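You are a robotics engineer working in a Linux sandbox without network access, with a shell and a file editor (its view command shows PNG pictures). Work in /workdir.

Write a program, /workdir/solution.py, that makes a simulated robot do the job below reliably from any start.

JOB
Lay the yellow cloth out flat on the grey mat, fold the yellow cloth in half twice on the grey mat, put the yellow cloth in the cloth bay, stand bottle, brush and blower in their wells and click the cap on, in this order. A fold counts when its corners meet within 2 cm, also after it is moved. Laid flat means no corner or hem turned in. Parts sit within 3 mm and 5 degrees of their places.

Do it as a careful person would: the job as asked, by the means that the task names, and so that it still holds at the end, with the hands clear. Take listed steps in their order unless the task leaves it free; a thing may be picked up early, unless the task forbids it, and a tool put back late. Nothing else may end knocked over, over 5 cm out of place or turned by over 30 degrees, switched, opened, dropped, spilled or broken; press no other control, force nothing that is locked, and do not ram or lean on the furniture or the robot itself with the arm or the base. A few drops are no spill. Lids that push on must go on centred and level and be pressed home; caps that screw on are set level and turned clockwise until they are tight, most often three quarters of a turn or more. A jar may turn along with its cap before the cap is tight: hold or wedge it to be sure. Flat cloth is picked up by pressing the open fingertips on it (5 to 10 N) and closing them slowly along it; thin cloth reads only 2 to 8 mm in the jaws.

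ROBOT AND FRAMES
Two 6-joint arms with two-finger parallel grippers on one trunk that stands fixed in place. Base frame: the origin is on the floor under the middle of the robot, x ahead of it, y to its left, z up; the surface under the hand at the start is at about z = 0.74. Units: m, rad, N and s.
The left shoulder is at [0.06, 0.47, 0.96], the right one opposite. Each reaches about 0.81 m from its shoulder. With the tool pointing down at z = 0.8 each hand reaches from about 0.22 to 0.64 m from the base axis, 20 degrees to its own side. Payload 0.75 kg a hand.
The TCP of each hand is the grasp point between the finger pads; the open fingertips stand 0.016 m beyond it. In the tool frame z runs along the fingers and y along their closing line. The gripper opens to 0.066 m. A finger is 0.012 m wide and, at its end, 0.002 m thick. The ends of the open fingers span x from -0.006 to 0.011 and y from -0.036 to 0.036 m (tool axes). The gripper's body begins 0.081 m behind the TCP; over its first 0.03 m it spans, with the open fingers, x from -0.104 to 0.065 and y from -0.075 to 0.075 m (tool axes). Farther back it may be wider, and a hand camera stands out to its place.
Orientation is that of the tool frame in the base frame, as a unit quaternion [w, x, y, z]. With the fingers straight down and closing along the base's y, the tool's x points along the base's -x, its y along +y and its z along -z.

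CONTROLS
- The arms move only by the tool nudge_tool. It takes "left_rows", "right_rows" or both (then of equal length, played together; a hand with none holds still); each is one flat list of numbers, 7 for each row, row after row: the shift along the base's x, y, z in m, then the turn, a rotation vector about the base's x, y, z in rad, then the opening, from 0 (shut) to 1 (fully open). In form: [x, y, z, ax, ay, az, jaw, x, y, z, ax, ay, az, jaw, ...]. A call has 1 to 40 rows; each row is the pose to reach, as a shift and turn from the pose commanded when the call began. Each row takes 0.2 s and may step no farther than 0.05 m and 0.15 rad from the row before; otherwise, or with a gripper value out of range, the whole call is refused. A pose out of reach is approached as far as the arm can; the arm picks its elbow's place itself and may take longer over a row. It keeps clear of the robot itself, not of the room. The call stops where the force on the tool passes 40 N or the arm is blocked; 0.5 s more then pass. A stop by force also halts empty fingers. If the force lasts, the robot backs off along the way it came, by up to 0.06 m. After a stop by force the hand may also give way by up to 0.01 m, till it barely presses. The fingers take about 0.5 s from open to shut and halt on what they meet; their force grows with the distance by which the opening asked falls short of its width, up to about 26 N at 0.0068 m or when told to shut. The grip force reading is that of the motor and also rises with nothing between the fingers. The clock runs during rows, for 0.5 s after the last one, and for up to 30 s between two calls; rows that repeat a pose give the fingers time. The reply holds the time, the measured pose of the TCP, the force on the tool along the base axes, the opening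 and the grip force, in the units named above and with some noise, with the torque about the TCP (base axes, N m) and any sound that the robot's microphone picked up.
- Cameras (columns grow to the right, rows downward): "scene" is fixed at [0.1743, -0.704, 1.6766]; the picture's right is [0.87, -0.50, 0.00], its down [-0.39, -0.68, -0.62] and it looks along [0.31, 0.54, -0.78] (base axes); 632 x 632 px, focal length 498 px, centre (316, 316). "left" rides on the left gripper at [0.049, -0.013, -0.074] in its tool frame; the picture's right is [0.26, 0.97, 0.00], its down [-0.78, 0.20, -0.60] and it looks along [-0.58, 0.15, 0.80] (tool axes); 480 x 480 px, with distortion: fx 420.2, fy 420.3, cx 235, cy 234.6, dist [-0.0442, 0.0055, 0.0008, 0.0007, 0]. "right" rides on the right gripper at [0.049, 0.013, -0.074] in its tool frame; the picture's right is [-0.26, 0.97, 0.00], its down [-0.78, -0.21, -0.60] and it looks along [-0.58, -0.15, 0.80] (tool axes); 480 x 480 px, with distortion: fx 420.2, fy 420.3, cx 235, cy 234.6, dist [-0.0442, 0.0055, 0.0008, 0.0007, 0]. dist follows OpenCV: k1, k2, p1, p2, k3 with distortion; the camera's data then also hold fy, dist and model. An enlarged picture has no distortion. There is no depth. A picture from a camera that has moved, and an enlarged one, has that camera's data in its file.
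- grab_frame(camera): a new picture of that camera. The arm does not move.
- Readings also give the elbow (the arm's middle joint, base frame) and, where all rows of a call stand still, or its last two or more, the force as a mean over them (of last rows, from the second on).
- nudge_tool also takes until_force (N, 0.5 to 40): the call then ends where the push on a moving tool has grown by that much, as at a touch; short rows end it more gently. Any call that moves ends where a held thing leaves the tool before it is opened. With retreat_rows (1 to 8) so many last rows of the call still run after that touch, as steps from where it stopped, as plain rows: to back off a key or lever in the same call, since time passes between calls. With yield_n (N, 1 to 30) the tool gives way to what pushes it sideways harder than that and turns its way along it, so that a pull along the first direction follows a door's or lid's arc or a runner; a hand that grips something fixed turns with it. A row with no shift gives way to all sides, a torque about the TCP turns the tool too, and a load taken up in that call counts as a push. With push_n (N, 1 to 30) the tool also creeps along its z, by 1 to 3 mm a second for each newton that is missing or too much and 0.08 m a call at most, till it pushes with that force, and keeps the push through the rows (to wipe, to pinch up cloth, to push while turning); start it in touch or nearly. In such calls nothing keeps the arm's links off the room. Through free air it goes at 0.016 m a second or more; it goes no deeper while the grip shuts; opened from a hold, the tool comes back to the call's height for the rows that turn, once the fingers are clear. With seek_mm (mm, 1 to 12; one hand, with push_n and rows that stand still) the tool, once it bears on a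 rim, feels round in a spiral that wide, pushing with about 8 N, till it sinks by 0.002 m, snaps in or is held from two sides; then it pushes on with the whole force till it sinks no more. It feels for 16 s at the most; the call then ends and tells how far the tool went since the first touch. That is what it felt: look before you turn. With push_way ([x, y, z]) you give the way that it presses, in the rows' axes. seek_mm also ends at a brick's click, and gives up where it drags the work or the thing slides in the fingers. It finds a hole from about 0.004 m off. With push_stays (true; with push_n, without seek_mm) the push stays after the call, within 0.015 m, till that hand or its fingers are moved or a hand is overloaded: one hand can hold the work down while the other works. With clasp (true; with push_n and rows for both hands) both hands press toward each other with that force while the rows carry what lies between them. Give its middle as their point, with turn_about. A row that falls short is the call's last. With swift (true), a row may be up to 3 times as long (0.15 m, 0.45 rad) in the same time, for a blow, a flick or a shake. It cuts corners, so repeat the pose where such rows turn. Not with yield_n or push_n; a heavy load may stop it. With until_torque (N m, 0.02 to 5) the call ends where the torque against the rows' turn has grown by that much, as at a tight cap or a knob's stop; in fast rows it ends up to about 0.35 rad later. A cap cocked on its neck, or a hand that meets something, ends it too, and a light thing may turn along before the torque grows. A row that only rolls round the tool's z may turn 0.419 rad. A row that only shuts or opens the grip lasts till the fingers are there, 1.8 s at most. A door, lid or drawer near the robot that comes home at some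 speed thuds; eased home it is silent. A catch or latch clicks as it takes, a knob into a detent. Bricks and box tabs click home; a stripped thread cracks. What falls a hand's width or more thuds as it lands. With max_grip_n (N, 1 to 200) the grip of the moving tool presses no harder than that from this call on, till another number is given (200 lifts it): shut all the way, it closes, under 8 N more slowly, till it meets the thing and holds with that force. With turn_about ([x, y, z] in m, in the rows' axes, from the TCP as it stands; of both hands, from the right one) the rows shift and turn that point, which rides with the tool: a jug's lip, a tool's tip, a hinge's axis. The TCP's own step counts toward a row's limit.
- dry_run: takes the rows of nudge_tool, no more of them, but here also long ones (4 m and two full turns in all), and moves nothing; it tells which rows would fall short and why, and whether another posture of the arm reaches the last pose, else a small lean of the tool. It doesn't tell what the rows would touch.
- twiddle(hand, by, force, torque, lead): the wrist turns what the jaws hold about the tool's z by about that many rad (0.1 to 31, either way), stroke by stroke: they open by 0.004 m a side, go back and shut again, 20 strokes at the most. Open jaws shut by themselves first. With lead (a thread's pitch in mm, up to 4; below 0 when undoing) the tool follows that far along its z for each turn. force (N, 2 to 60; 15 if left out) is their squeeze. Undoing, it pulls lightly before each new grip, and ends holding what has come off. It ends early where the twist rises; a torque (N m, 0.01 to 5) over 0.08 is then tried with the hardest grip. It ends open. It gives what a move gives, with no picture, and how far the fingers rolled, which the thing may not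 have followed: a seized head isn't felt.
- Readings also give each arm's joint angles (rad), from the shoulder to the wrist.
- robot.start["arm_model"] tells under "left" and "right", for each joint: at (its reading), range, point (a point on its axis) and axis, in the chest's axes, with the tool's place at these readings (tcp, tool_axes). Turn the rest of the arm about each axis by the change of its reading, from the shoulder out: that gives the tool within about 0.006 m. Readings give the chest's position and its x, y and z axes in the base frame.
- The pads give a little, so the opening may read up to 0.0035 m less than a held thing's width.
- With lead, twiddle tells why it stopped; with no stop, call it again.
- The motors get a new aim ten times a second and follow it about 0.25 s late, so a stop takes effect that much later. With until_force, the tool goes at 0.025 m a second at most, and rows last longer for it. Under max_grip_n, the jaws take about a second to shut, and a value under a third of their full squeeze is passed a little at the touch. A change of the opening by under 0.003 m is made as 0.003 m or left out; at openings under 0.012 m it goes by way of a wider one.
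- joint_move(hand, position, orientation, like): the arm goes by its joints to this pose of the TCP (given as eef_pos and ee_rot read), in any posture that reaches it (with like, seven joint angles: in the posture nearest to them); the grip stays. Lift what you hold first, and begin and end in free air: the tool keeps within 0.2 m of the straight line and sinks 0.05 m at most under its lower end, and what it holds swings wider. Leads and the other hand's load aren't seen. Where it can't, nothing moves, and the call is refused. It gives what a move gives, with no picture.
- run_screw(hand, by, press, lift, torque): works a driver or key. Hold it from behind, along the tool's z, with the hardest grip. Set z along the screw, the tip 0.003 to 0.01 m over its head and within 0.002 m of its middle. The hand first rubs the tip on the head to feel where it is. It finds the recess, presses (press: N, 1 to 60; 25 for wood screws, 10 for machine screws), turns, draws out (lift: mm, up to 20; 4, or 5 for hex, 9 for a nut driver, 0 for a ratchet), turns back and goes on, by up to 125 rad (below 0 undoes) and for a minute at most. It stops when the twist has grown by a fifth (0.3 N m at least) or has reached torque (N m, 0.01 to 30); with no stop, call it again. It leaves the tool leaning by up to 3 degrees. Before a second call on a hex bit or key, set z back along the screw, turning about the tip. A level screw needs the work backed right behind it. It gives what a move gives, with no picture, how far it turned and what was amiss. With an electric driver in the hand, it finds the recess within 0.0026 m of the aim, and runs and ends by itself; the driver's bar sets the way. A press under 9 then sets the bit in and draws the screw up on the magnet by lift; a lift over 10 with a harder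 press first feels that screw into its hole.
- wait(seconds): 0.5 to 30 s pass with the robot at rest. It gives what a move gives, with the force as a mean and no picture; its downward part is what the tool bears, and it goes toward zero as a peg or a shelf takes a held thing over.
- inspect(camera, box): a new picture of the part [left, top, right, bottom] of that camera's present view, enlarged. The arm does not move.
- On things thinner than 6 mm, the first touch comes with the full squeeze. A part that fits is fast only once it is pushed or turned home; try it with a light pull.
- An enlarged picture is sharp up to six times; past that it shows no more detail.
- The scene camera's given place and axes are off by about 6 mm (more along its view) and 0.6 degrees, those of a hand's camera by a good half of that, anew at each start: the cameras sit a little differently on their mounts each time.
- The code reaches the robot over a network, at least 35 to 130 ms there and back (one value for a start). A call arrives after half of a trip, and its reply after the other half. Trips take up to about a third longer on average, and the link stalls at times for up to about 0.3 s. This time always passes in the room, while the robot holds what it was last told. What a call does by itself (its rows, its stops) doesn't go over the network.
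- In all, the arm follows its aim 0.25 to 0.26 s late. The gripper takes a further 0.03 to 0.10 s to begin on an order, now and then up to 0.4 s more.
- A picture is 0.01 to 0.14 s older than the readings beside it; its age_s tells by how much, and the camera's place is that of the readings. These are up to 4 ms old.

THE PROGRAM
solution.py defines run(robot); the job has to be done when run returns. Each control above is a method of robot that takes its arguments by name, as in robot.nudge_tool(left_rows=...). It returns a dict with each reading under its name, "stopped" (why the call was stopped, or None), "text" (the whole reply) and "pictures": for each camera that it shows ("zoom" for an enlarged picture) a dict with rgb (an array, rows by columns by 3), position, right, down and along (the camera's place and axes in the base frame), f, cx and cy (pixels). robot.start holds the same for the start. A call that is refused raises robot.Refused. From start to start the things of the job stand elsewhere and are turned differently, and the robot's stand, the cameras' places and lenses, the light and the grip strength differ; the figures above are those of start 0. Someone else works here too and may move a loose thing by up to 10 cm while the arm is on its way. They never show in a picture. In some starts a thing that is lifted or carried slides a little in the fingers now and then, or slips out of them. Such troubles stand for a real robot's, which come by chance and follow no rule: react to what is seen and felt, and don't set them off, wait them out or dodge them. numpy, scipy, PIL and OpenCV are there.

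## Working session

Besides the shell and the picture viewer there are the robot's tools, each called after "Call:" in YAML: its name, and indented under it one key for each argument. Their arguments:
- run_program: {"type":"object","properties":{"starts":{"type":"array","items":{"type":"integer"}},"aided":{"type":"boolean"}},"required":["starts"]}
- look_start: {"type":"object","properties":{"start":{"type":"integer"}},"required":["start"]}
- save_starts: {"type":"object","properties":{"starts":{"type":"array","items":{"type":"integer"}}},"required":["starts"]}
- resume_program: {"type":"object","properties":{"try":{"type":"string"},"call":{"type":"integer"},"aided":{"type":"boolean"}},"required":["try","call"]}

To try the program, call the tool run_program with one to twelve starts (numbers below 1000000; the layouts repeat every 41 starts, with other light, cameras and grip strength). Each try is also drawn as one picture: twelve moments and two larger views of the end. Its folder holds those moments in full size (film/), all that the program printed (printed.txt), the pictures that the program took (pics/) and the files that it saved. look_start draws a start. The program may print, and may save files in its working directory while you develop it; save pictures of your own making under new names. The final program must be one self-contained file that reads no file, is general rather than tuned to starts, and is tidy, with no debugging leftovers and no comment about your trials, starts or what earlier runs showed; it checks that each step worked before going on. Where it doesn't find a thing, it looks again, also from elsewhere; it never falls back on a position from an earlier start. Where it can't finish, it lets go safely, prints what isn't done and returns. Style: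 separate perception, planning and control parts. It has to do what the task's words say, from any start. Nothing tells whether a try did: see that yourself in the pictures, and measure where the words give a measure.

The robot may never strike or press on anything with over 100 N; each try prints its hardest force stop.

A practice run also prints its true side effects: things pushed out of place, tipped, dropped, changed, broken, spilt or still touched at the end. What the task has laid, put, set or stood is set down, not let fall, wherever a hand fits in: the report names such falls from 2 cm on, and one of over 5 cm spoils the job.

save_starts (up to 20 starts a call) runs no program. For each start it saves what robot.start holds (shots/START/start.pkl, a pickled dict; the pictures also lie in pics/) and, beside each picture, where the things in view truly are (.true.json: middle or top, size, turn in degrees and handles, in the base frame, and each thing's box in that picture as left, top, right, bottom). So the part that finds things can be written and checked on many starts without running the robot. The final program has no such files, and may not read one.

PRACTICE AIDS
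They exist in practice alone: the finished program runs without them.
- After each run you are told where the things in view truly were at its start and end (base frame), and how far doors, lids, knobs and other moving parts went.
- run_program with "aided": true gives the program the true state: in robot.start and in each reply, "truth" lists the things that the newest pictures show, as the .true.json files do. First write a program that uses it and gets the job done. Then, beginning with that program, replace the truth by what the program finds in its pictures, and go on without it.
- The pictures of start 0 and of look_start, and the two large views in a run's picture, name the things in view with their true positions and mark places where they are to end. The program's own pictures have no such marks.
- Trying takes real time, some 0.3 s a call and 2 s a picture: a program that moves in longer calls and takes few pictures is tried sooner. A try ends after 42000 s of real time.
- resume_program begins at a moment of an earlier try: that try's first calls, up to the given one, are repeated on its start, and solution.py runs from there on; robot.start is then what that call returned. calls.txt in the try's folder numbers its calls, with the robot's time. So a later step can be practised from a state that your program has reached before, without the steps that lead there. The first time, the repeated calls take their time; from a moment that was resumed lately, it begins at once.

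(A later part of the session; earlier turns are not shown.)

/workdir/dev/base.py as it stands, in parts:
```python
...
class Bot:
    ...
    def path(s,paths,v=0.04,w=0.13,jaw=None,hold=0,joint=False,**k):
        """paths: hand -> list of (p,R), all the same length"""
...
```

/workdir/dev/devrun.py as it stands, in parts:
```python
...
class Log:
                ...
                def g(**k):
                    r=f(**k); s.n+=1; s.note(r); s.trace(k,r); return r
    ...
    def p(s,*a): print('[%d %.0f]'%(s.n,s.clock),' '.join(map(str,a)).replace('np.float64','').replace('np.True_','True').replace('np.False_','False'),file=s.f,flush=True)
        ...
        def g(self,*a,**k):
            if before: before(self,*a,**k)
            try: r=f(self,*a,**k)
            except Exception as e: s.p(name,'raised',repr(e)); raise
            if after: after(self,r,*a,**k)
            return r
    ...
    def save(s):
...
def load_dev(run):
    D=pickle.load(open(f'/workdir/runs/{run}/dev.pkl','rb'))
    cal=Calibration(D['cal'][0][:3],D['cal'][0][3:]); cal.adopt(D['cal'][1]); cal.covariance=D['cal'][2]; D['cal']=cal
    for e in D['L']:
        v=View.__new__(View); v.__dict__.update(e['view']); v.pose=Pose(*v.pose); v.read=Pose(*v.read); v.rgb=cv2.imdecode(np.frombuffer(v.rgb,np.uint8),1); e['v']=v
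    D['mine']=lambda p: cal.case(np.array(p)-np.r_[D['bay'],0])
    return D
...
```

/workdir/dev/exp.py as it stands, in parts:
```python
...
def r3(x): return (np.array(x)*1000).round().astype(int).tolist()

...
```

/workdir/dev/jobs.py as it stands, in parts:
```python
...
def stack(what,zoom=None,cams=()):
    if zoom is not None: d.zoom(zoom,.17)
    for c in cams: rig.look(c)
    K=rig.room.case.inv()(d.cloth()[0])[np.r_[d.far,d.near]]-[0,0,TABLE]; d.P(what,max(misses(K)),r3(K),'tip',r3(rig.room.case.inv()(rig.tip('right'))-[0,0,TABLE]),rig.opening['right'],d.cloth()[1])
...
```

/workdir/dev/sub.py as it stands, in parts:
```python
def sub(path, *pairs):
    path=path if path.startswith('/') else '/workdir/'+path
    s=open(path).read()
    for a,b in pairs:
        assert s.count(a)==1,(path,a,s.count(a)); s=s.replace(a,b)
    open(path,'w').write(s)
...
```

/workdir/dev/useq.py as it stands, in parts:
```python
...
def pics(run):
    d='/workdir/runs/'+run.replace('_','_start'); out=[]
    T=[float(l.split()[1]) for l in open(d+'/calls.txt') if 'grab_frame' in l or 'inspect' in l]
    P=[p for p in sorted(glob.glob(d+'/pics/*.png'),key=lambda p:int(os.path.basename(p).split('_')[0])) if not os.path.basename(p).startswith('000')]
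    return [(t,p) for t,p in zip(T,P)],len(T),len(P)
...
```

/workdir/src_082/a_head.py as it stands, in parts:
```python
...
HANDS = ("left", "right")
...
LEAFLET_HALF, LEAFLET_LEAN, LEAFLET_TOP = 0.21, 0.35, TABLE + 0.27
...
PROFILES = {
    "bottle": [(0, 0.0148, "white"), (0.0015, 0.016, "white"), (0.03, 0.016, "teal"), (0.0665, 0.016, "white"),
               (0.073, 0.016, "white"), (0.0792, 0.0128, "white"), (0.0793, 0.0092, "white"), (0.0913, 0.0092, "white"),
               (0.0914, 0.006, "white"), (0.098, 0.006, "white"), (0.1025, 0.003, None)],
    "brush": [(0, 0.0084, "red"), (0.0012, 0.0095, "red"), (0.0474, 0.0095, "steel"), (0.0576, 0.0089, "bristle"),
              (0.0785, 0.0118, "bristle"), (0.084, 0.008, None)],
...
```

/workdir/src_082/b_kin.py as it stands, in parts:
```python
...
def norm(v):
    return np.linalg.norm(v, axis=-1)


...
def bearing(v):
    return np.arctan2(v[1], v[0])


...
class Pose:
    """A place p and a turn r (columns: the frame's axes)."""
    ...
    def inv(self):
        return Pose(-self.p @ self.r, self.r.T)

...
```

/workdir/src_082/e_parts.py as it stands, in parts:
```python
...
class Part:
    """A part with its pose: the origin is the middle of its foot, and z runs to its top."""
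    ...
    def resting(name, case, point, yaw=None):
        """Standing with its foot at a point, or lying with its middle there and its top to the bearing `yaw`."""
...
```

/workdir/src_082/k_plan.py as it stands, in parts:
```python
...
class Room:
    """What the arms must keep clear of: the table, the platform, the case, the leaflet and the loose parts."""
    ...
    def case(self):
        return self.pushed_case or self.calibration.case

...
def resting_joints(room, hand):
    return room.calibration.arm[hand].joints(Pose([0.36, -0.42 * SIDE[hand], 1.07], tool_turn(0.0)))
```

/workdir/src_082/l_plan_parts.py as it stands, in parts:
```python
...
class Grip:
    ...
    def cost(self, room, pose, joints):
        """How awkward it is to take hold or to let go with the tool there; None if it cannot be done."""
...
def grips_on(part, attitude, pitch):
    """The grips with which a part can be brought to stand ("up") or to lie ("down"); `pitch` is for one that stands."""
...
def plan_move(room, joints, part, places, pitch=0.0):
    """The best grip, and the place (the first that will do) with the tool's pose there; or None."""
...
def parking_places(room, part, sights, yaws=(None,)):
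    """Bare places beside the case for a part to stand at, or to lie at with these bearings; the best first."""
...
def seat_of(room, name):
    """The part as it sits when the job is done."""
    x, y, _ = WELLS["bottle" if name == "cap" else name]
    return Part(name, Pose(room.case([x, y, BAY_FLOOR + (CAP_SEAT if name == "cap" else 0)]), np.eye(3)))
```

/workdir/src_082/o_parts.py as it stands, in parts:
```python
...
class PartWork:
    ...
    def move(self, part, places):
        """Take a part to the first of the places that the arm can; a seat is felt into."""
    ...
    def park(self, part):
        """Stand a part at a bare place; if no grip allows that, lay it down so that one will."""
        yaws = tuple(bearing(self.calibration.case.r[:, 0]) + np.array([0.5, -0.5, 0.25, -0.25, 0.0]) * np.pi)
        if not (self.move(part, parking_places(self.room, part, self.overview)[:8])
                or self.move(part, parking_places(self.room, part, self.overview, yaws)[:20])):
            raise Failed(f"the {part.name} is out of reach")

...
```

View /tmp/a.png

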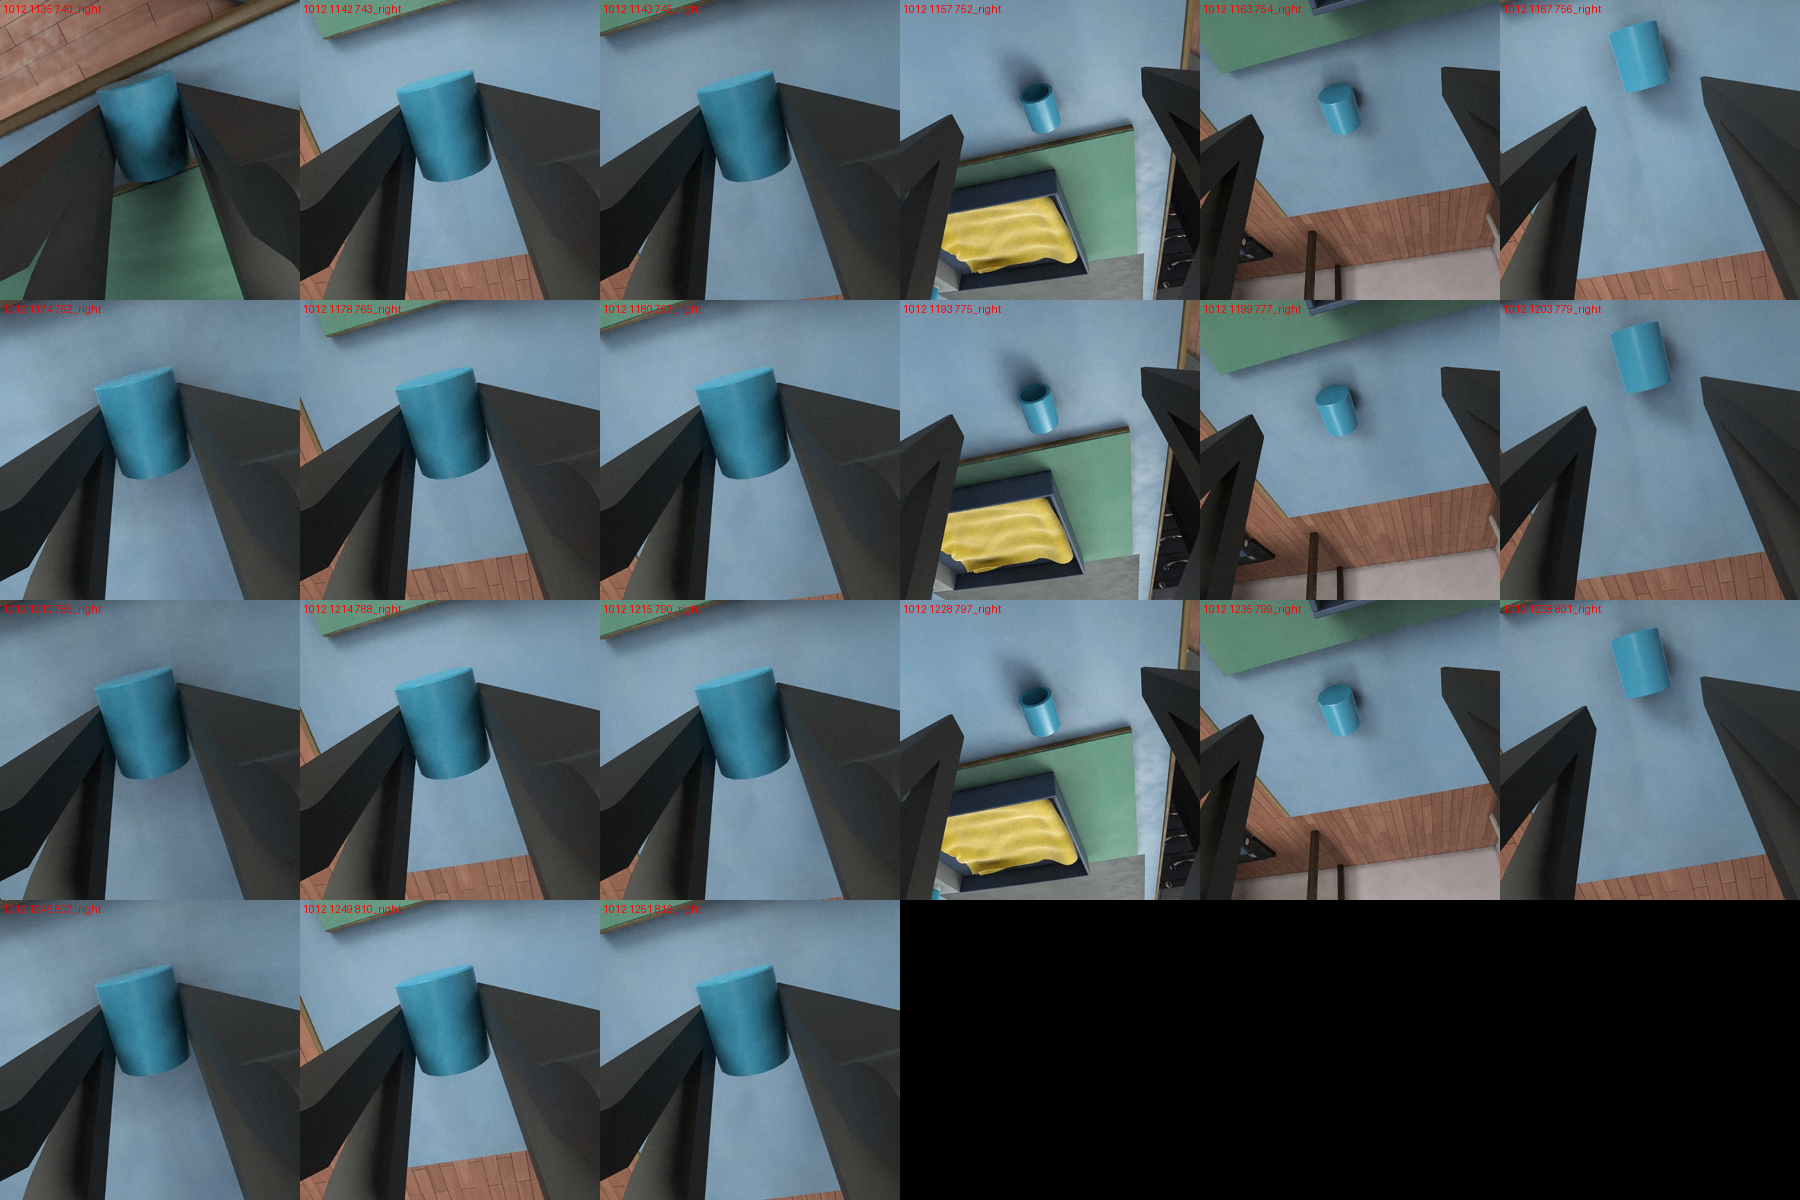

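```bash
cd /workdir; cat src/l_plan_parts.py; sed -n 1,75p src/k_plan.py; grep -n "def locate_part" -A42 src/e_parts.py | cut -c1-170; grep -n "^class Part" -A40 src/e_parts.py | cut -c1-170
```

```text
# ======================================================================================================
# Planning: moving the parts
# ======================================================================================================
# How far from its foot a part is gripped: from straight over its top, and from the side.
GRIP_HEIGHTS = {"bottle": (0.034, 0.042), "brush": (0.03, 0.036), "blower": (0.03, 0.03), "cap": (0.008, 0.015)}
# Lower than this over its seat, a part has passed the rim of its well, and the cap the bottle's collar.
PAST_THE_RIM = {"bottle": 0.012, "brush": 0.012, "blower": 0.012, "cap": 0.008}
LIFT = 0.04  # from where a part is let down
CARRY = 0.072  # how high it travels: clear of the case even if it slides down in the fingers
SPINS = np.arange(0, 2 * np.pi, np.pi / 12)


class Grip:
    """The right hand's fingers on both sides of a part. They point to its foot, but for `pitch` from the direction `side`."""

    def __init__(self, part, side, pitch, flip=1):
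        along, across = -np.cos(pitch) * part.axis - np.sin(pitch) * side, flip * np.cross(part.axis, side)
        turn = np.column_stack([np.cross(across, along), across, along])
        self.part, self.side, self.pitch, self.flip = part, side, pitch, flip
        self.opening = 2 * part.radius + 0.016
        point = part.pose([0, 0, GRIP_HEIGHTS[part.name][pitch > 0]])
        room_below = point[2] - part.bottom - (0.0035 if part.upright else 0.0015) - np.abs(turn[2, :2]) @ [0.0055, self.opening / 2]
        self.depth = min(0.018, room_below / -along[2]) if pitch > 0 else 0.0  # of the fingertips beyond the part's axis
        self.pose = Pose(point + self.depth * along - turn @ TIP, turn)
        self.reach = 0.055 if pitch > 0 else part.length - GRIP_HEIGHTS[part.name][0] + 0.015  # from where it is approached

    def backed(self, pose):
        return pose.shifted(-self.reach * pose.r[:, 2])

    def on(self, part):
        """The same grip on the part as it is now seen."""
        return Grip(part, unit(self.side - (self.side @ part.axis) * part.axis), self.pitch, self.flip)

    def cost(self, room, pose, joints):
        """How awkward it is to take hold or to let go with the tool there; None if it cannot be done."""
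        skip = (self.part.name,)
        q = room.admits("right", pose, self.opening, 0.002, joints, skip=skip)
        if q is None or any(room.admits("right", other, self.opening, 0.003, joints, skip=skip) is None
                            for other in (self.backed(pose), pose.towards(self.backed(pose), 0.5), pose.shifted(CARRY * UP))):
            return None
        tight = max(0, 1 - room.clearance("right", q, self.opening, skip) / 0.012)
        return 2 * tight + 0.15 * abs(q[3]) + 0.1 * abs(q[5]) + 2 * max(0, abs(q[5]) - 2.3, abs(q[3]) - 2.0) + 2 * max(0, 0.6 - q[4])


def grips_on(part, attitude, pitch):
    """The grips with which a part can be brought to stand ("up") or to lie ("down"); `pitch` is for one that stands."""
    if part.upright:
        return [Grip(part, heading(spin), pitch, flip) for spin in SPINS for flip in ((1, -1) if pitch else (1,))]
    if part.lying:
        sides = [rot_exp(roll * part.axis) @ unit(UP - part.axis[2] * part.axis) for roll in (0, 0.15, -0.15, 0.3, -0.3)]
        pitches = (0.8, 0.65, 0.95) if attitude == "up" else (1.57, 1.3, 1.85, 2.1)
        return [grip for how in product(sides, pitches, (1, -1)) for grip in [Grip(part, *how)] if grip.depth > 0.005]
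    return [Grip(part, heading(spin), 2.35, flip) for spin in SPINS[::2] for flip in (1, -1)] if attitude == "down" else []


def aligned(tool, held, place):
    """The tool's pose, turned as little as can be, that brings a part held at `held` (tool frame) to a place."""
    now = tool @ held
    swing = np.cross(now.r[:, 2], place.axis)
    turn = rot_exp(unit(swing) * np.arctan2(norm(swing), now.r[:, 2] @ place.axis)) @ now.r
    return Pose(place.pose.p, turn) @ held.inv()


def plan_move(room, joints, part, places, pitch=0.0):
    """The best grip, and the place (the first that will do) with the tool's pose there; or None."""
    grips = grips_on(part, "up" if places[0].upright else "down", pitch) if places else []
    grips = [(cost + abs(grip.pitch - grips[0].pitch) + 4 * abs(grip.pose.r[2, 1]), grip)
             for grip in grips for cost in [grip.cost(room, grip.pose, joints)] if cost is not None]
    for place in places:
        options = []
        for cost, grip in sorted(grips, key=lambda option: option[0])[:6 if pitch else 1 if part.upright else 3]:
            for side in map(heading, SPINS) if place.upright else [UP]:
                turn = Grip(place, side, grip.pitch, grip.flip).pose.r
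                pose = Pose(place.pose.p - turn @ grip.pose.inv()(part.pose.p), turn)
                more = grip.cost(room, pose, joints)
                if more is not None:
                    options.append((cost + more + 0.1 * grip.pose.gap(pose)[1], grip, place, pose))
        if options:
            return min(options, key=lambda option: option[0])[1:]
    return plan_move(room, joints, part, places, pitch + 0.2) if part.upright and pitch < 0.5 else None


def in_the_way(room, part):
    """Whether a part is where the cloth, or a hand that holds it, has to go."""
    points = part.pose(part.hull())
    margin = 0.08 if points[:, 2].max() > TABLE + 0.05 else 0.015
    return bool(box_distance(room.calibration.mat.inv()(points), (-MAT_HALF, MAT_HALF) * 2, 1.0).min() < margin
                or box_distance(room.case.inv()(points), (-0.1, 0.16, -0.1, 0.2), 1.0).min() < 0)


def parking_places(room, part, sights, yaws=(None,)):
    """Bare places beside the case for a part to stand at, or to lie at with these bearings; the best first."""
    case, options = room.case, []
    spots = [(-0.143, y) for y in np.arange(-0.105, 0.05, 0.015)] if yaws == (None,) else []
    for x, y in spots + list(product(np.arange(-0.16, 0.0, 0.025), (-0.175, -0.2, -0.225))):
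        for yaw in yaws:
            place = Part.resting(part.name, case, case([x, y, 0]), yaw)
            points = place.pose(place.hull())
            gap = min([other.distance(points).min() for other in room.parts.values() if other.name != part.name] + [0.05])
            on_board = place.bottom > TABLE + 0.004
            ground = at_height(np.vstack([points, circle(*place.middle[:2], 0.025, 0, 12)[:0 if on_board else 12]]), place.bottom)
            if (gap > 0.02 and not in_the_way(room, place) and is_bare(sights, ground)
                    and (on_board or box_distance(case.inv()(points), BOARD_BOX, 1.0).min() > 0.008)):
                options.append((0.3 * norm(place.middle - part.middle) - 3 * gap + max(0, x + 0.11) + 2 * max(0, 0.3 - place.middle[0]), place))
    return [place for _, place in sorted(options, key=lambda option: option[0])]


def seat_of(room, name):
    """The part as it sits when the job is done."""
    x, y, _ = WELLS["bottle" if name == "cap" else name]
    return Part(name, Pose(room.case([x, y, BAY_FLOOR + (CAP_SEAT if name == "cap" else 0)]), np.eye(3)))
# ======================================================================================================
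# Planning: the room and paths through it
# ======================================================================================================
ARM_GAP = 0.03
LEAST_WRIST_BEND = 0.3  # nearer to straight, the wrist would have to spin
LEVEL = np.zeros(3)
AHEAD, LEFTWARD = heading(0), heading(np.pi / 2)


def finger_points(opening):
    """Points on the edges of both fingers, in the tool frame."""
    tip = np.array([[-0.001, 0, 0.0155], [0.010, 0, 0.0155], [0.010, 0.003, 0.0155], [-0.001, 0.003, 0.0155]])
    root = np.array([[-0.022, 0.005, -0.046], [0.022, 0.005, -0.046], [0.022, 0.027, -0.046], [-0.022, 0.027, -0.046]])
    edges = np.linspace(tip, root, 7)
    points = np.vstack([edges.reshape(-1, 3), (edges[:, 2] + edges[:, 3]) / 2]) + [0, opening / 2, 0]
    return np.vstack([points, points * [1, -1, 1]])


class Room:
    """What the arms must keep clear of: the table, the platform, the case, the leaflet and the loose parts."""

    def __init__(self, calibration):
        self.calibration = calibration
        self.parts, self.bay_filled = {}, False
        self.pushed_case = None  # the case's frame, once it has been touched
        self.leaflet, self.leaflet_half = calibration.mat @ Pose([MAT_HALF - 0.075, 0, 0], np.eye(3)), 0.36

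    @property
    def case(self):
        return self.pushed_case or self.calibration.case

    def on_table(self, point):
        """Whether a point is over the part of the table that the job's things can be on."""
        x, y, _ = self.calibration.case.inv()(point)
        before_leaflet = self.leaflet.inv()(point)[0] < 0 or abs(self.leaflet.inv()(point)[1]) > self.leaflet_half
        return bool(-0.225 < x < 0.32 and -0.36 < y < 0.8 and before_leaflet)

    def distance(self, points, skip=()):
        """How far points are from all but the table."""
        in_case, (x, y, z) = self.case.inv()(points), self.leaflet.inv()(points).T
        before = (z - TABLE) * np.sin(LEAFLET_LEAN) - x * np.cos(LEAFLET_LEAN)
        gaps = [np.maximum(before, np.maximum(z - LEAFLET_TOP, np.abs(y) - self.leaflet_half))]
        if "case" not in skip:
            to_wall = BAY_HALF - np.abs(in_case[:, :2]).max(1)
            outside = np.minimum(box_distance(in_case, CASE_BOX, CASE_TOP), box_distance(in_case, BOARD_BOX, BOARD_TOP))
            gaps.append(np.where((to_wall > 0) & (not self.bay_filled), np.hypot(to_wall, np.maximum(z - CASE_TOP, 0)), outside))
        gaps += [part.distance(points) for name, part in self.parts.items() if name not in skip]
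        return np.min(gaps, 0)

    def clearance(self, hand, q, opening=JAW_SPAN, skip=(), load=None):
        """The arm's least gap to the room; its fingers may touch the table. `load`: balls in the tool frame."""
        arm = self.calibration.arm[hand]
        tool = arm.tool(q)
        centres, radii = (column[FINGER_BALLS:-10] for column in robot_balls(arm, q))
        gaps = [np.minimum(self.distance(centres, skip), centres[:, 2] - TABLE) - radii,
                box_distance(centres, (-1, PLATFORM_FRONT - 0.03, -1, 1), PLATFORM_TOP) - radii,
                self.distance(tool(finger_points(opening)), skip)]
        if load is not None:
            gaps.append(self.distance(tool(load[:, :3]), skip) - load[:, 3])
        return min(gap.min() for gap in gaps)

    def arms_apart(self, joints):
        (a, a_radii), (b, b_radii) = (robot_balls(self.calibration.arm[hand], joints[hand]) for hand in HANDS)
        return (norm(a[:, None] - b[None]) - a_radii[:, None] - b_radii[None]).min()

    def admits(self, hand, pose, opening, margin=0.01, joints=None, **options):
        """The joint readings for a pose that is well within reach and clear, also of the other arm's `joints`."""
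        arm = self.calibration.arm[hand]
        q = arm.joints(pose)
        farther = pose.shifted(0.016 * unit(at_height(pose.p - SHOULDER[hand], 0)))
        if q is None or q[4] < LEAST_WRIST_BEND or arm.joints(farther) is None:
            return None
        if joints is not None and self.arms_apart({**joints, hand: q}) < ARM_GAP:
            return None
        return q if self.clearance(hand, q, opening, **options) >= margin else None
227:def locate_part(name, sights, room, expected=None):
228-    """The part as it stands or lies somewhere on the table; None if the pictures do not show it."""
229-    case, (colour, height) = room.case, KEY_COLOURS[name]
230-    lying = Part.resting(name, case, case.p, 0.0)
231-    options = [] if expected is None else [expected]
232-    for sight in sights:
233-        for pixel in sight.blobs(colour):
234-            guesses = [Part.resting(name, case, sight.view.on_plane(pixel, BOARD_TOP + height))]
235-            point = sight.view.on_plane(pixel, TABLE + lying.radius)
236-            guesses += [Part.resting(name, case, point + (lying.length / 2 - height) * heading(yaw), yaw)
237-                        for yaw in np.arange(0, np.pi if name == "cap" else 2 * np.pi, np.pi / 8)]
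238-            guesses = [part for part in guesses if room.on_table(part.middle)]
239-            options += [part for part in guesses[:1] if part.upright] + sorted(guesses[1:], key=lambda part: -sight.match(part)[0])[:1]
240-    options = sorted(((match(sights, part), part) for part in options), key=lambda option: -option[0])
241-    finalists = [part for lies in (False, True) for part in islice((part for score, part in options if score > 0.1 and part.lying == lies), 1)]
242-    shift, turn = 0.006 * np.eye(6)[:3], 0.2 * np.eye(6)[3]
243-    results = [climb(sights, part, [shift[1], shift[2], turn] if part.lying else shift[:2]) for part in finalists]
244-    score, part = max(results, key=lambda option: option[0], default=(0, None))
245-    if score < LEAST_MATCH[name]:
246-        return None
247-    if part.lying or part.upright:
248-        rests = Part.resting(name, case, *((part.middle, bearing(part.axis)) if part.lying else (part.pose.p,)))
249-        part = max(part, rests, key=lambda option: match(sights, option) + 0.02 * (option is rests))
250-    return fit_edges(sights, part, LYING_PLAY if part.lying else STANDING_PLAY) or part
251-
252-
253-def follow_part(sights, part):
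254-    """A resting part, measured anew; None if it is not within a few millimetres of where it was."""
255-    shift, turn = 0.004 * np.eye(6)[:3], 0.1 * np.eye(6)[3]
256-    score, moved = climb(sights, part, [shift[1], shift[2], turn] if part.lying else shift[:2])
257-    if score < LEAST_MATCH[part.name] - 0.05 or norm(moved.middle - part.middle) > 0.012:
258-        return None
259-    return fit_edges(sights, moved, LYING_PLAY if part.lying else STANDING_PLAY) or moved
260-
261-
262-def held_part(sight, part, tool, lifted):
263-    """A part in the fingers, measured anew. Once it is lifted, it may have slid along its axis and turned between the pads."""
264-    sight.clear[:] = True
265-    turn = np.column_stack([np.cross(tool.r[:, 1], part.axis), tool.r[:, 1], part.axis])
266-    options = [(sight.match(slid, set(part.colours[:-1]) - {"black"})[0] - 0.05 * (abs(slide) > 0.001), slid)
267-               for slide in (np.r_[-0.044:-0.003:0.002, 0, 0.004:0.013:0.002] if lifted else [0])
268-               for slid in [Part(part.name, Pose(part.pose.p + slide * part.axis, turn))]]
269-    score, best = max(options, key=lambda option: option[0])
29:class Part:
30-    """A part with its pose: the origin is the middle of its foot, and z runs to its top."""
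31-
32-    def __init__(self, name, pose):
33-        self.name, self.pose, self.axis = name, pose, pose.r[:, 2]
34-        self.heights, self.radii, self.colours = (np.array(column) for column in zip(*PROFILES[name]))
35-        self.length, self.radius = self.heights[-1], self.radii.max()
36-        self.middle = pose([0, 0, self.length / 2])
37-        self.upright, self.lying = self.axis[2] > 0.9, abs(self.axis[2]) < 0.5
38-        self.bottom = (pose.p[2] + self.heights * self.axis[2] - self.radii * norm(self.axis[:2]))[:3].min()
39-
40-    @staticmethod
41-    def resting(name, case, point, yaw=None):
42-        """Standing with its foot at a point, or lying with its middle there and its top to the bearing `yaw`."""
43-        part = Part(name, Pose(point, np.eye(3)))
44-        floor = support_height(case, point, part.radius)
45-        if yaw is None:
46-            return Part(name, Pose(at_height(point, floor), np.eye(3)))
47-        turn = rot_z(yaw) @ rot_y(np.pi / 2)
48-        return Part(name, Pose(at_height(point, floor + part.radii[1]) - part.length / 2 * turn[:, 2], turn))
49-
50-    def reversed(self):
51-        return Part(self.name, self.pose @ Pose([0, 0, self.length], np.diag([1.0, -1, -1])))
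52-
53-    def distance(self, points):
54-        local = self.pose.inv()(points)
55-        beyond = np.column_stack([norm(local[:, :2]) - self.radius, np.abs(local[:, 2] - self.length / 2) - self.length / 2])
56-        return norm(np.maximum(beyond, 0)) + np.minimum(beyond.max(1), 0)
57-
58-    def hull(self):
59-        """Points on its surface, in its own frame."""
60-        heights = np.linspace(0.002, self.length, 2 + int(self.length / 0.02))
61-        return np.vstack([circle(0, 0, np.interp(height, self.heights, self.radii), height, 8) for height in heights])
62-
63-    def rings(self, count=24):
64-        return np.array([circle(0, 0, radius, height, count) for height, radius in zip(self.heights, self.radii)])
65-
66-    def draw(self, view, corner, shape, scale=1.0):
67-        """An image of the index of the band that is seen, else -1, from the pixel `corner` on; and the order of drawing."""
68-        pixels = ((view.project(self.pose(self.rings())) - corner) * scale).astype(np.float32)
69-        order = np.argsort(-np.abs((self.heights[1:] + self.heights[:-1]) / 2 - self.pose.inv()(view.pose.p)[2]))
```

```bash
cd /workdir; python dev/useq.py /tmp/b.png 6 300 082_1003:368:408:r 082_1005:356:395:r 082_1008:324:363:r 082_1012:946:1013:r 082_1010:399:451:r 082_1006:854:922:r
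```

```text
30
```

View /tmp/b.png

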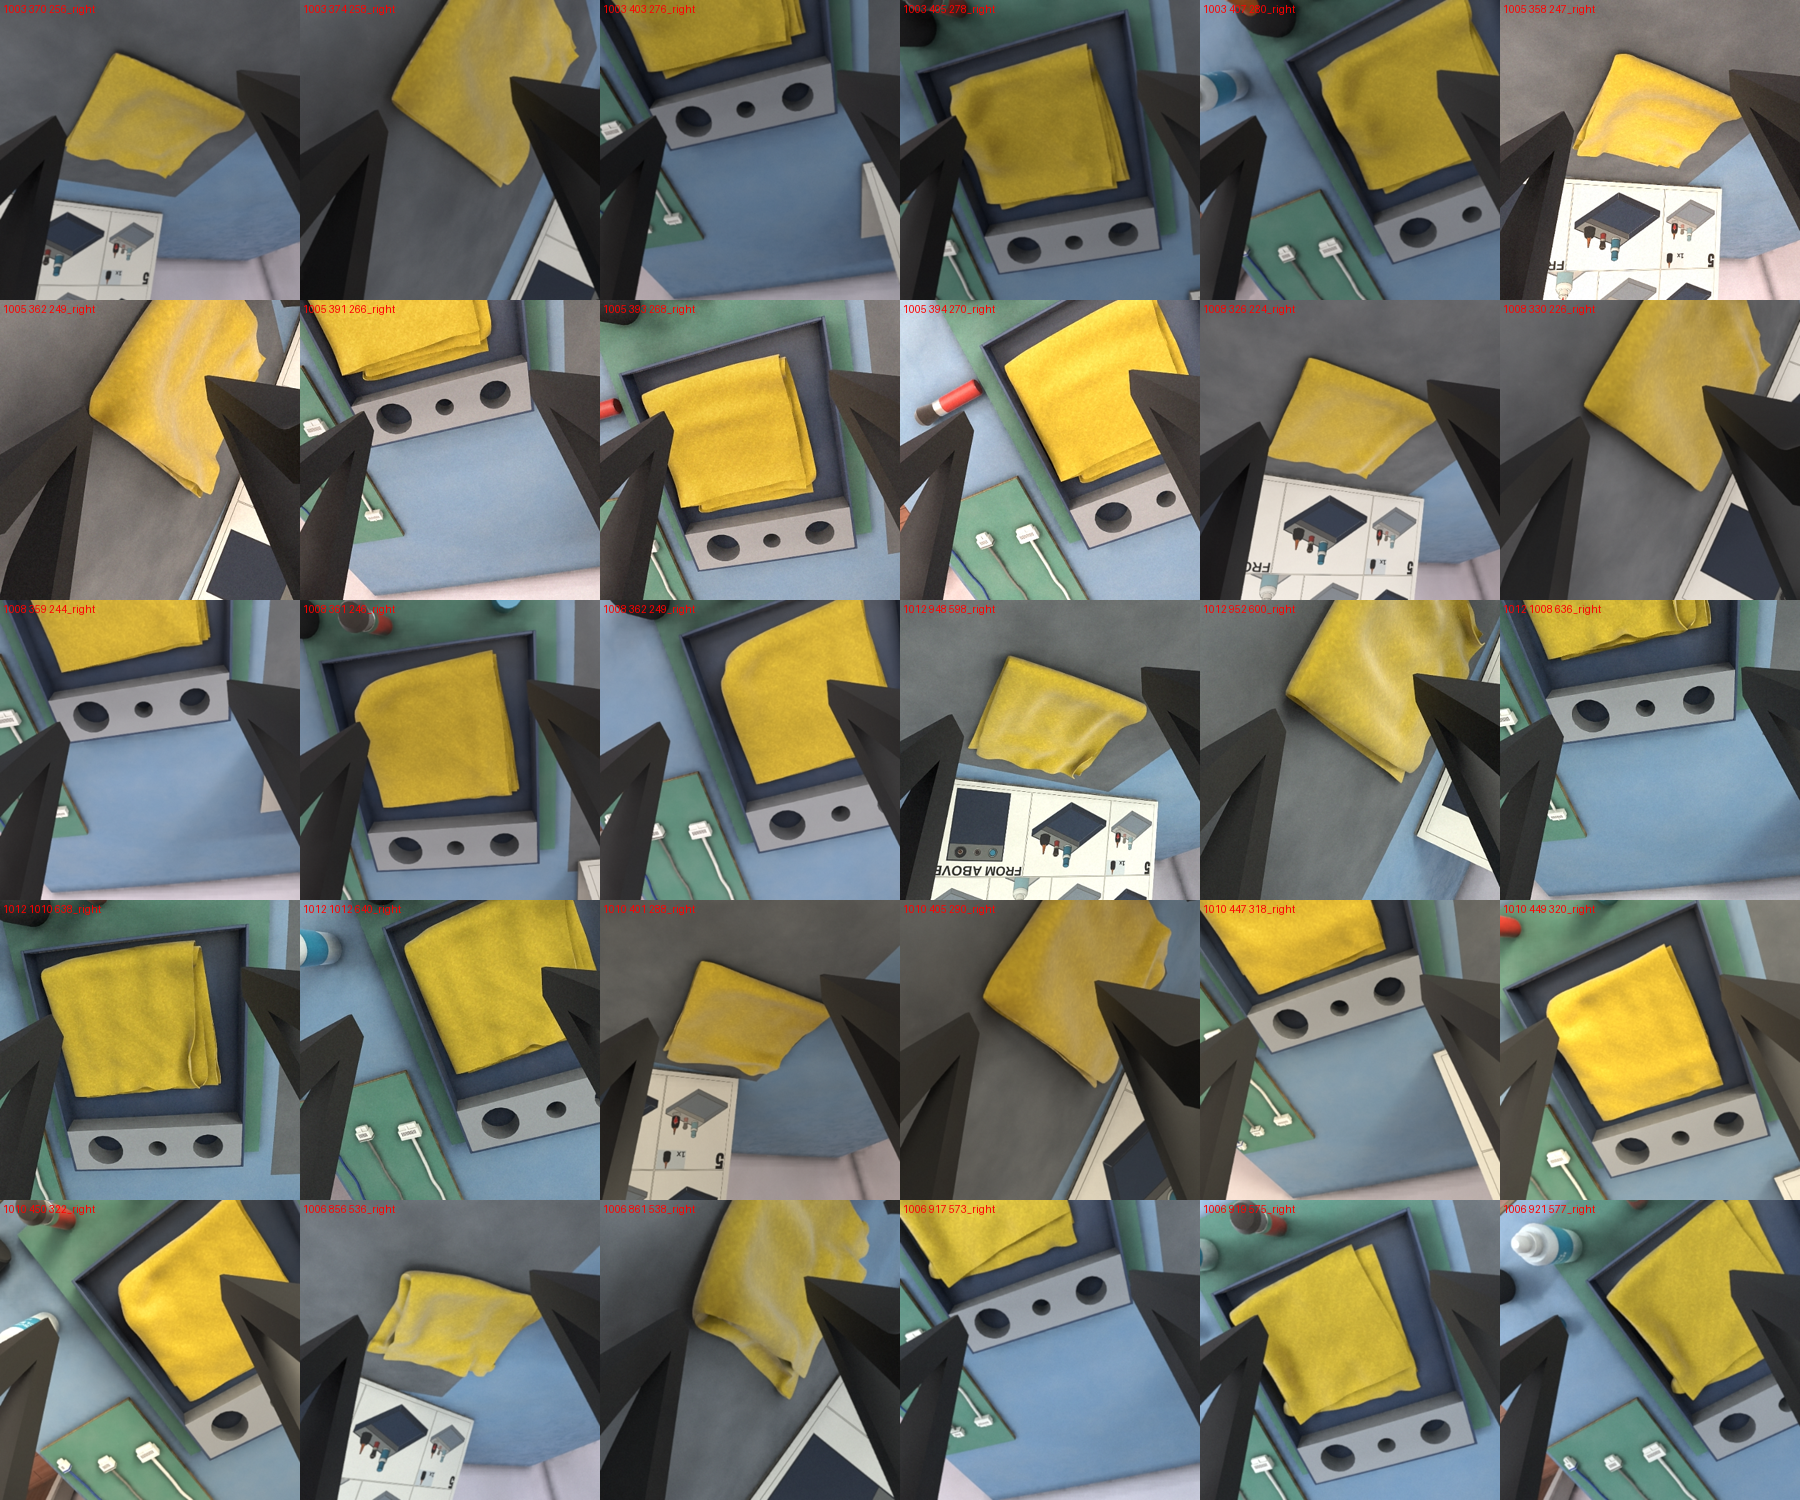

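```bash
cd /workdir/dev; cat > t_cap.py <<'E'
import sys; sys.path.insert(0,'/workdir/dev')
from devrun import *
import devrun
runs=[p.split('/')[-2] for p in sorted(glob.glob('/workdir/runs/0[78]*_start*/dev.pkl'))[::-1]]
def room_for(mods):
    for r in runs:
        if int(r.split('start')[1])%41 in mods:
            D=load_dev(r)
            if 'cal' in D and 'leaflet' in D: break
    room=Room(D['cal']); room.leaflet,room.leaflet_half=Pose(*D['leaflet']),LEAFLET_HALF+.02; room.pushed_case=room.case; room.bay_filled=True
    room.parts={n:seat_of(room,n) for n in ('bottle','brush','blower')}
    return r,room
parking_places.__globals__['is_bare']=lambda *a:True
if __name__=='__main__':
    r,room=room_for((9,10,28,32,34,38)); print(r,r3(room.case.p))
    J={h:resting_joints(room,h) for h in HANDS}
    for yaw in (.5,-.5,.25,-.25,0,1):
        part=Part.resting('cap',room.case,room.case([-.11,-.175,0]),yaw*np.pi); room.parts['cap']=part
        P=parking_places(room,part,None); t=time.time()
        G=[g for g in grips_on(part,'up',0) if g.cost(room,g.pose,J) is not None]
        m=plan_move(room,J,part,P[:8]); t1=time.time()-t; m2=m or plan_move(room,J,part,P)
        print(yaw,'grips',len(G),'places',len(P),[tuple(r3(room.case.inv()(p.middle)[:2])) for p in P[:8]],'->',m is not None,m2 and r3(room.case.inv()(m2[1].middle)[:2]),'%.1fs'%t1)
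E
timeout 200 python t_cap.py 2>&1 | cut -c1-260; grep -n "def is_bare" -A16 ../src/e_parts.py; cd ..; python dev/useq.py /tmp/a.png 4 450 082_1012:4:20:r 082_1012:1112:1136:r
```

```text
081_start362 [422, -423, 0]
0.5 grips 2 places 32 [(-110, -175), (-110, -200), (-110, -225), (-85, -175), (-135, -175), (-85, -200), (-135, -200), (-85, -225)] -> False None 0.7s
-0.5 grips 13 places 32 [(-110, -175), (-110, -200), (-110, -225), (-85, -175), (-135, -175), (-85, -200), (-135, -200), (-85, -225)] -> True [-110, -175] 0.3s
0.25 grips 2 places 32 [(-110, -175), (-110, -200), (-110, -225), (-85, -175), (-135, -175), (-85, -200), (-135, -200), (-85, -225)] -> False None 0.6s
-0.25 grips 9 places 32 [(-110, -175), (-110, -200), (-110, -225), (-85, -175), (-135, -175), (-85, -200), (-135, -200), (-85, -225)] -> True [-110, -175] 0.3s
0 grips 9 places 32 [(-110, -175), (-110, -200), (-110, -225), (-85, -175), (-135, -175), (-85, -200), (-135, -200), (-85, -225)] -> True [-110, -175] 0.3s
1 grips 0 places 32 [(-110, -175), (-110, -200), (-110, -225), (-85, -175), (-135, -175), (-85, -200), (-135, -200), (-85, -225)] -> False None 0.0s
323:def is_bare(sights, points):
324-    """Whether the pictures show nothing but table or board at these points, as far as they show them."""
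325-    for sight in sights:
326-        pixels = sight.view.project(points)
327-        seen = sight.view.shows(points, 2) & (sample(sight.clear.astype(np.uint8), pixels, 0) > 0)
328-        points = points[~(seen & (sample(sight.bare, pixels, 0) > 0.25))]
329-    return len(points) < 3
330-
331-
332-def end_darkness(sights, cap):
333-    """For the cap's foot and its top: how much darker than its side that end looks, or NaN if it is not seen."""
334-    sums, weights = np.zeros(2), np.zeros(2)
335-    for sight, end in product(sights, (0, 1)):
336-        view, height = sight.view, end * cap.length
337-        eye = cap.pose.inv()(view.pose.p) - height * UP
338-        side = [cap.radius * heading(bearing(eye) + angle) + z * UP for angle in (-0.7, 0, 0.7) for z in (0.008, 0.014, 0.02)]
339-        pixels = view.project(cap.pose(np.vstack([circle(0, 0, 0.004, height, 8), side])))
9
```

View /tmp/a.png

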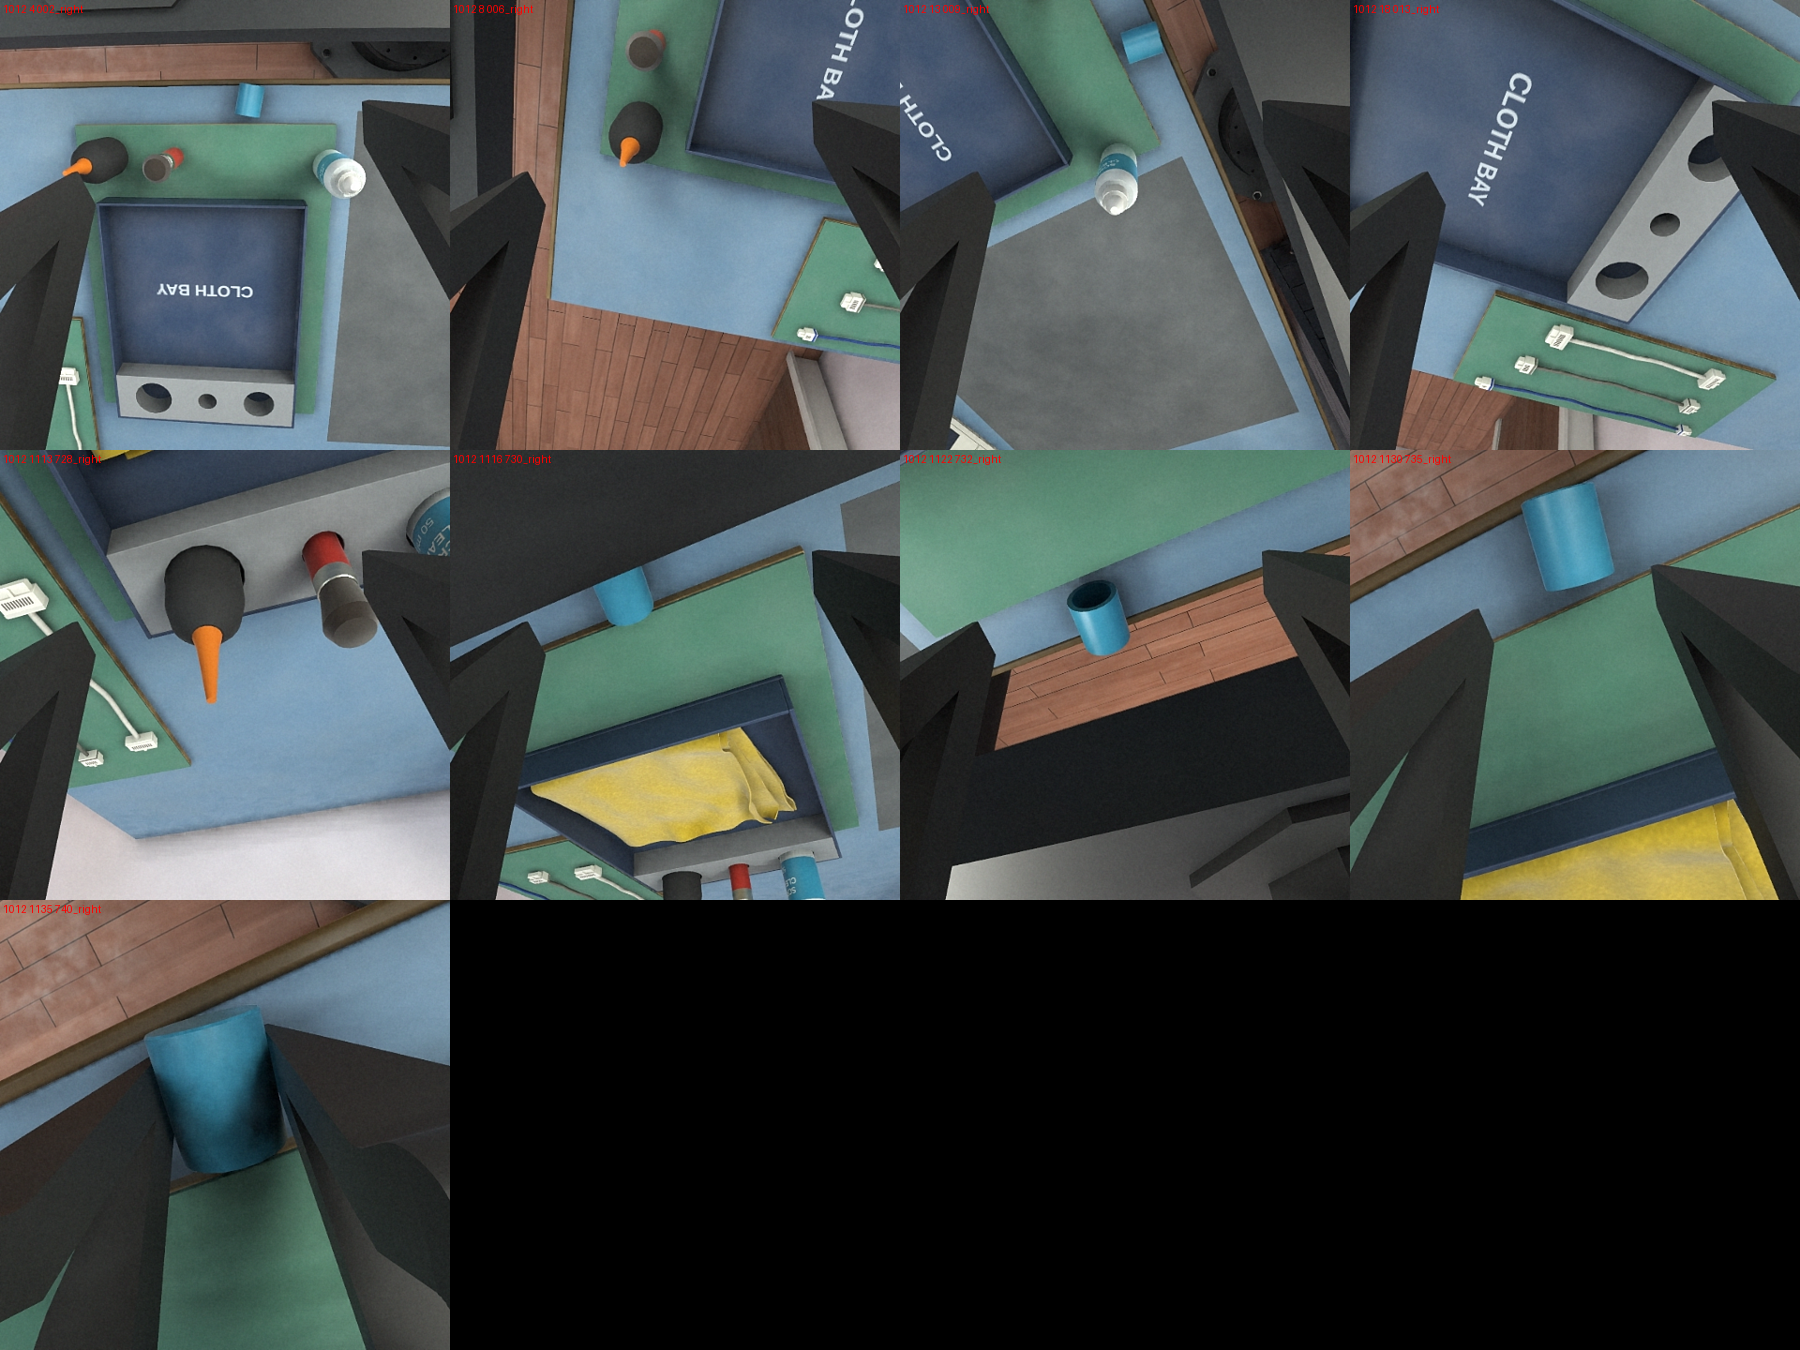

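```bash
cd /workdir/dev; python - <<'E'
from sub import *
sub('src/o_parts.py',('''        yaws = tuple(bearing(self.calibration.case.r[:, 0]) + np.array([0.5, -0.5, 0.25, -0.25, 0.0]) * np.pi)
        if not (self.move(part, parking_places(self.room, part, self.overview)[:8])
                or self.move(part, parking_places(self.room, part, self.overview, yaws)[:20])):
''','''        if not (self.move(part, parking_places(self.room, part, self.overview)[:8])
                or self.move(part, turning_places(self.room, self.rig.joints, part, self.overview))):
'''))
sub('src/l_plan_parts.py',('''def seat_of(room, name):''','''def turning_places(room, joints, part, sights):
    """Other places for a part to lie at; first those from which a grip can stand it up."""
    yaws = tuple(bearing(room.calibration.case.r[:, 0]) + np.array([-0.5, -0.25, 0.0, 0.25, 0.5]) * np.pi)
    places = [place for place in parking_places(room, part, sights, yaws)[:25]
              if norm(place.middle - part.middle) > 0.015 or place.axis @ part.axis < 0.9]
    promising = (place for place in places if plan_move(room, joints, place, parking_places(room, place, sights)[:8]))
    return list(islice(promising, 6)) + places


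def seat_of(room, name):'''))
E
cat > t_cap2.py <<'E'
from t_cap import *
rng=np.random.default_rng(int(sys.argv[1])); t0=time.time()
for mods in eval(sys.argv[2]):
    r,room=room_for(mods); J={h:resting_joints(room,h) for h in HANDS}; out=[]
    for name,xy,yaw in (('cap',(-.198,.047),1),('cap',(-.11,-.175),.5),('bottle',(-.12,.2),1),('brush',(-.09,-.18),.9),('blower',(-.17,-.2),.6)):
        room.parts={n:seat_of(room,n) for n in list(PROFILES)[:list(PROFILES).index(name)]}
        part=Part.resting(name,room.case,room.case([*xy,0]),yaw*np.pi); t=time.time(); res='loop'
        for k in range(4):
            room.parts[name]=part
            if plan_move(room,J,part,parking_places(room,part,None)[:8]): res=k; break
            m=plan_move(room,J,part,turning_places(room,J,part,None))
            if not m: res='none'; break
            part=m[1]
        out.append('%s:%s(%.0fs)'%(name,res,time.time()-t))
    print(r3(room.case.p[:2]),*out,flush=True)
E
(timeout 100 python t_cap2.py 0 "[(9,10,28,32,34,38),(16,26,27,37,39,40),(7,)]" > /tmp/c1.txt 2>&1 &) ; (timeout 100 python t_cap2.py 0 "[(0,1,2,4,5),(17,22,29,31),(3,6,24)]" > /tmp/c2.txt 2>&1 &)
cd ..; cat > dev/useq2.py <<'E'
"""only the two-handed outline looks"""
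from useq import *
import numpy as np
out,cols,size=sys.argv[1],int(sys.argv[2]),int(sys.argv[3]); S=[]
for a in sys.argv[4:]:
    run,t0,t1=a.split(':'); L,_,_=pics(run); last=-9
    for t,p in L:
        if float(t0)<=t<=float(t1) and p.endswith('right.png') and json.load(open(p[:-3]+'json'))['position'][2]>1.02 and t-last>6: S.append((run,t,p)); last=t
im=Image.new('RGB',(cols*size,-(-len(S)//cols)*size))
import cv2
for k,(run,t,p) in enumerate(S):
    j=json.load(open(p[:-3]+'json')); img=np.array(Image.open(p).convert('RGB')); u,v=np.meshgrid(np.linspace(.17,-.37,size),np.linspace(.72,.18,size))
    G=np.stack([v,u,0*u+.742],-1)-j['position']; z=G@j['along']; x=cv2.remap(img,(j['cx']+j['f']*(G@j['right'])/z).astype('f4'),(j['cy']+j['f']*(G@j['down'])/z).astype('f4'),cv2.INTER_LINEAR)
    x=Image.fromarray(x); ImageDraw.Draw(x).text((3,3),'%s %.0f'%(run[4:],t),fill=(255,0,0)); im.paste(x,(k%cols*size,k//cols*size))
im.save(out); print(len(S))
E
cd dev; python useq2.py /tmp/a.png 8 235 082_1005:400:1520; sleep 20; cat /tmp/c1.txt /tmp/c2.txt
```

```text
29
[422, -423] cap:1(4s) cap:1(4s) bottle:1(3s) brush:1(2s) blower:0(0s)
[470, -470] cap:1(4s) cap:1(5s) bottle:0(0s) brush:0(0s) blower:0(0s)
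```

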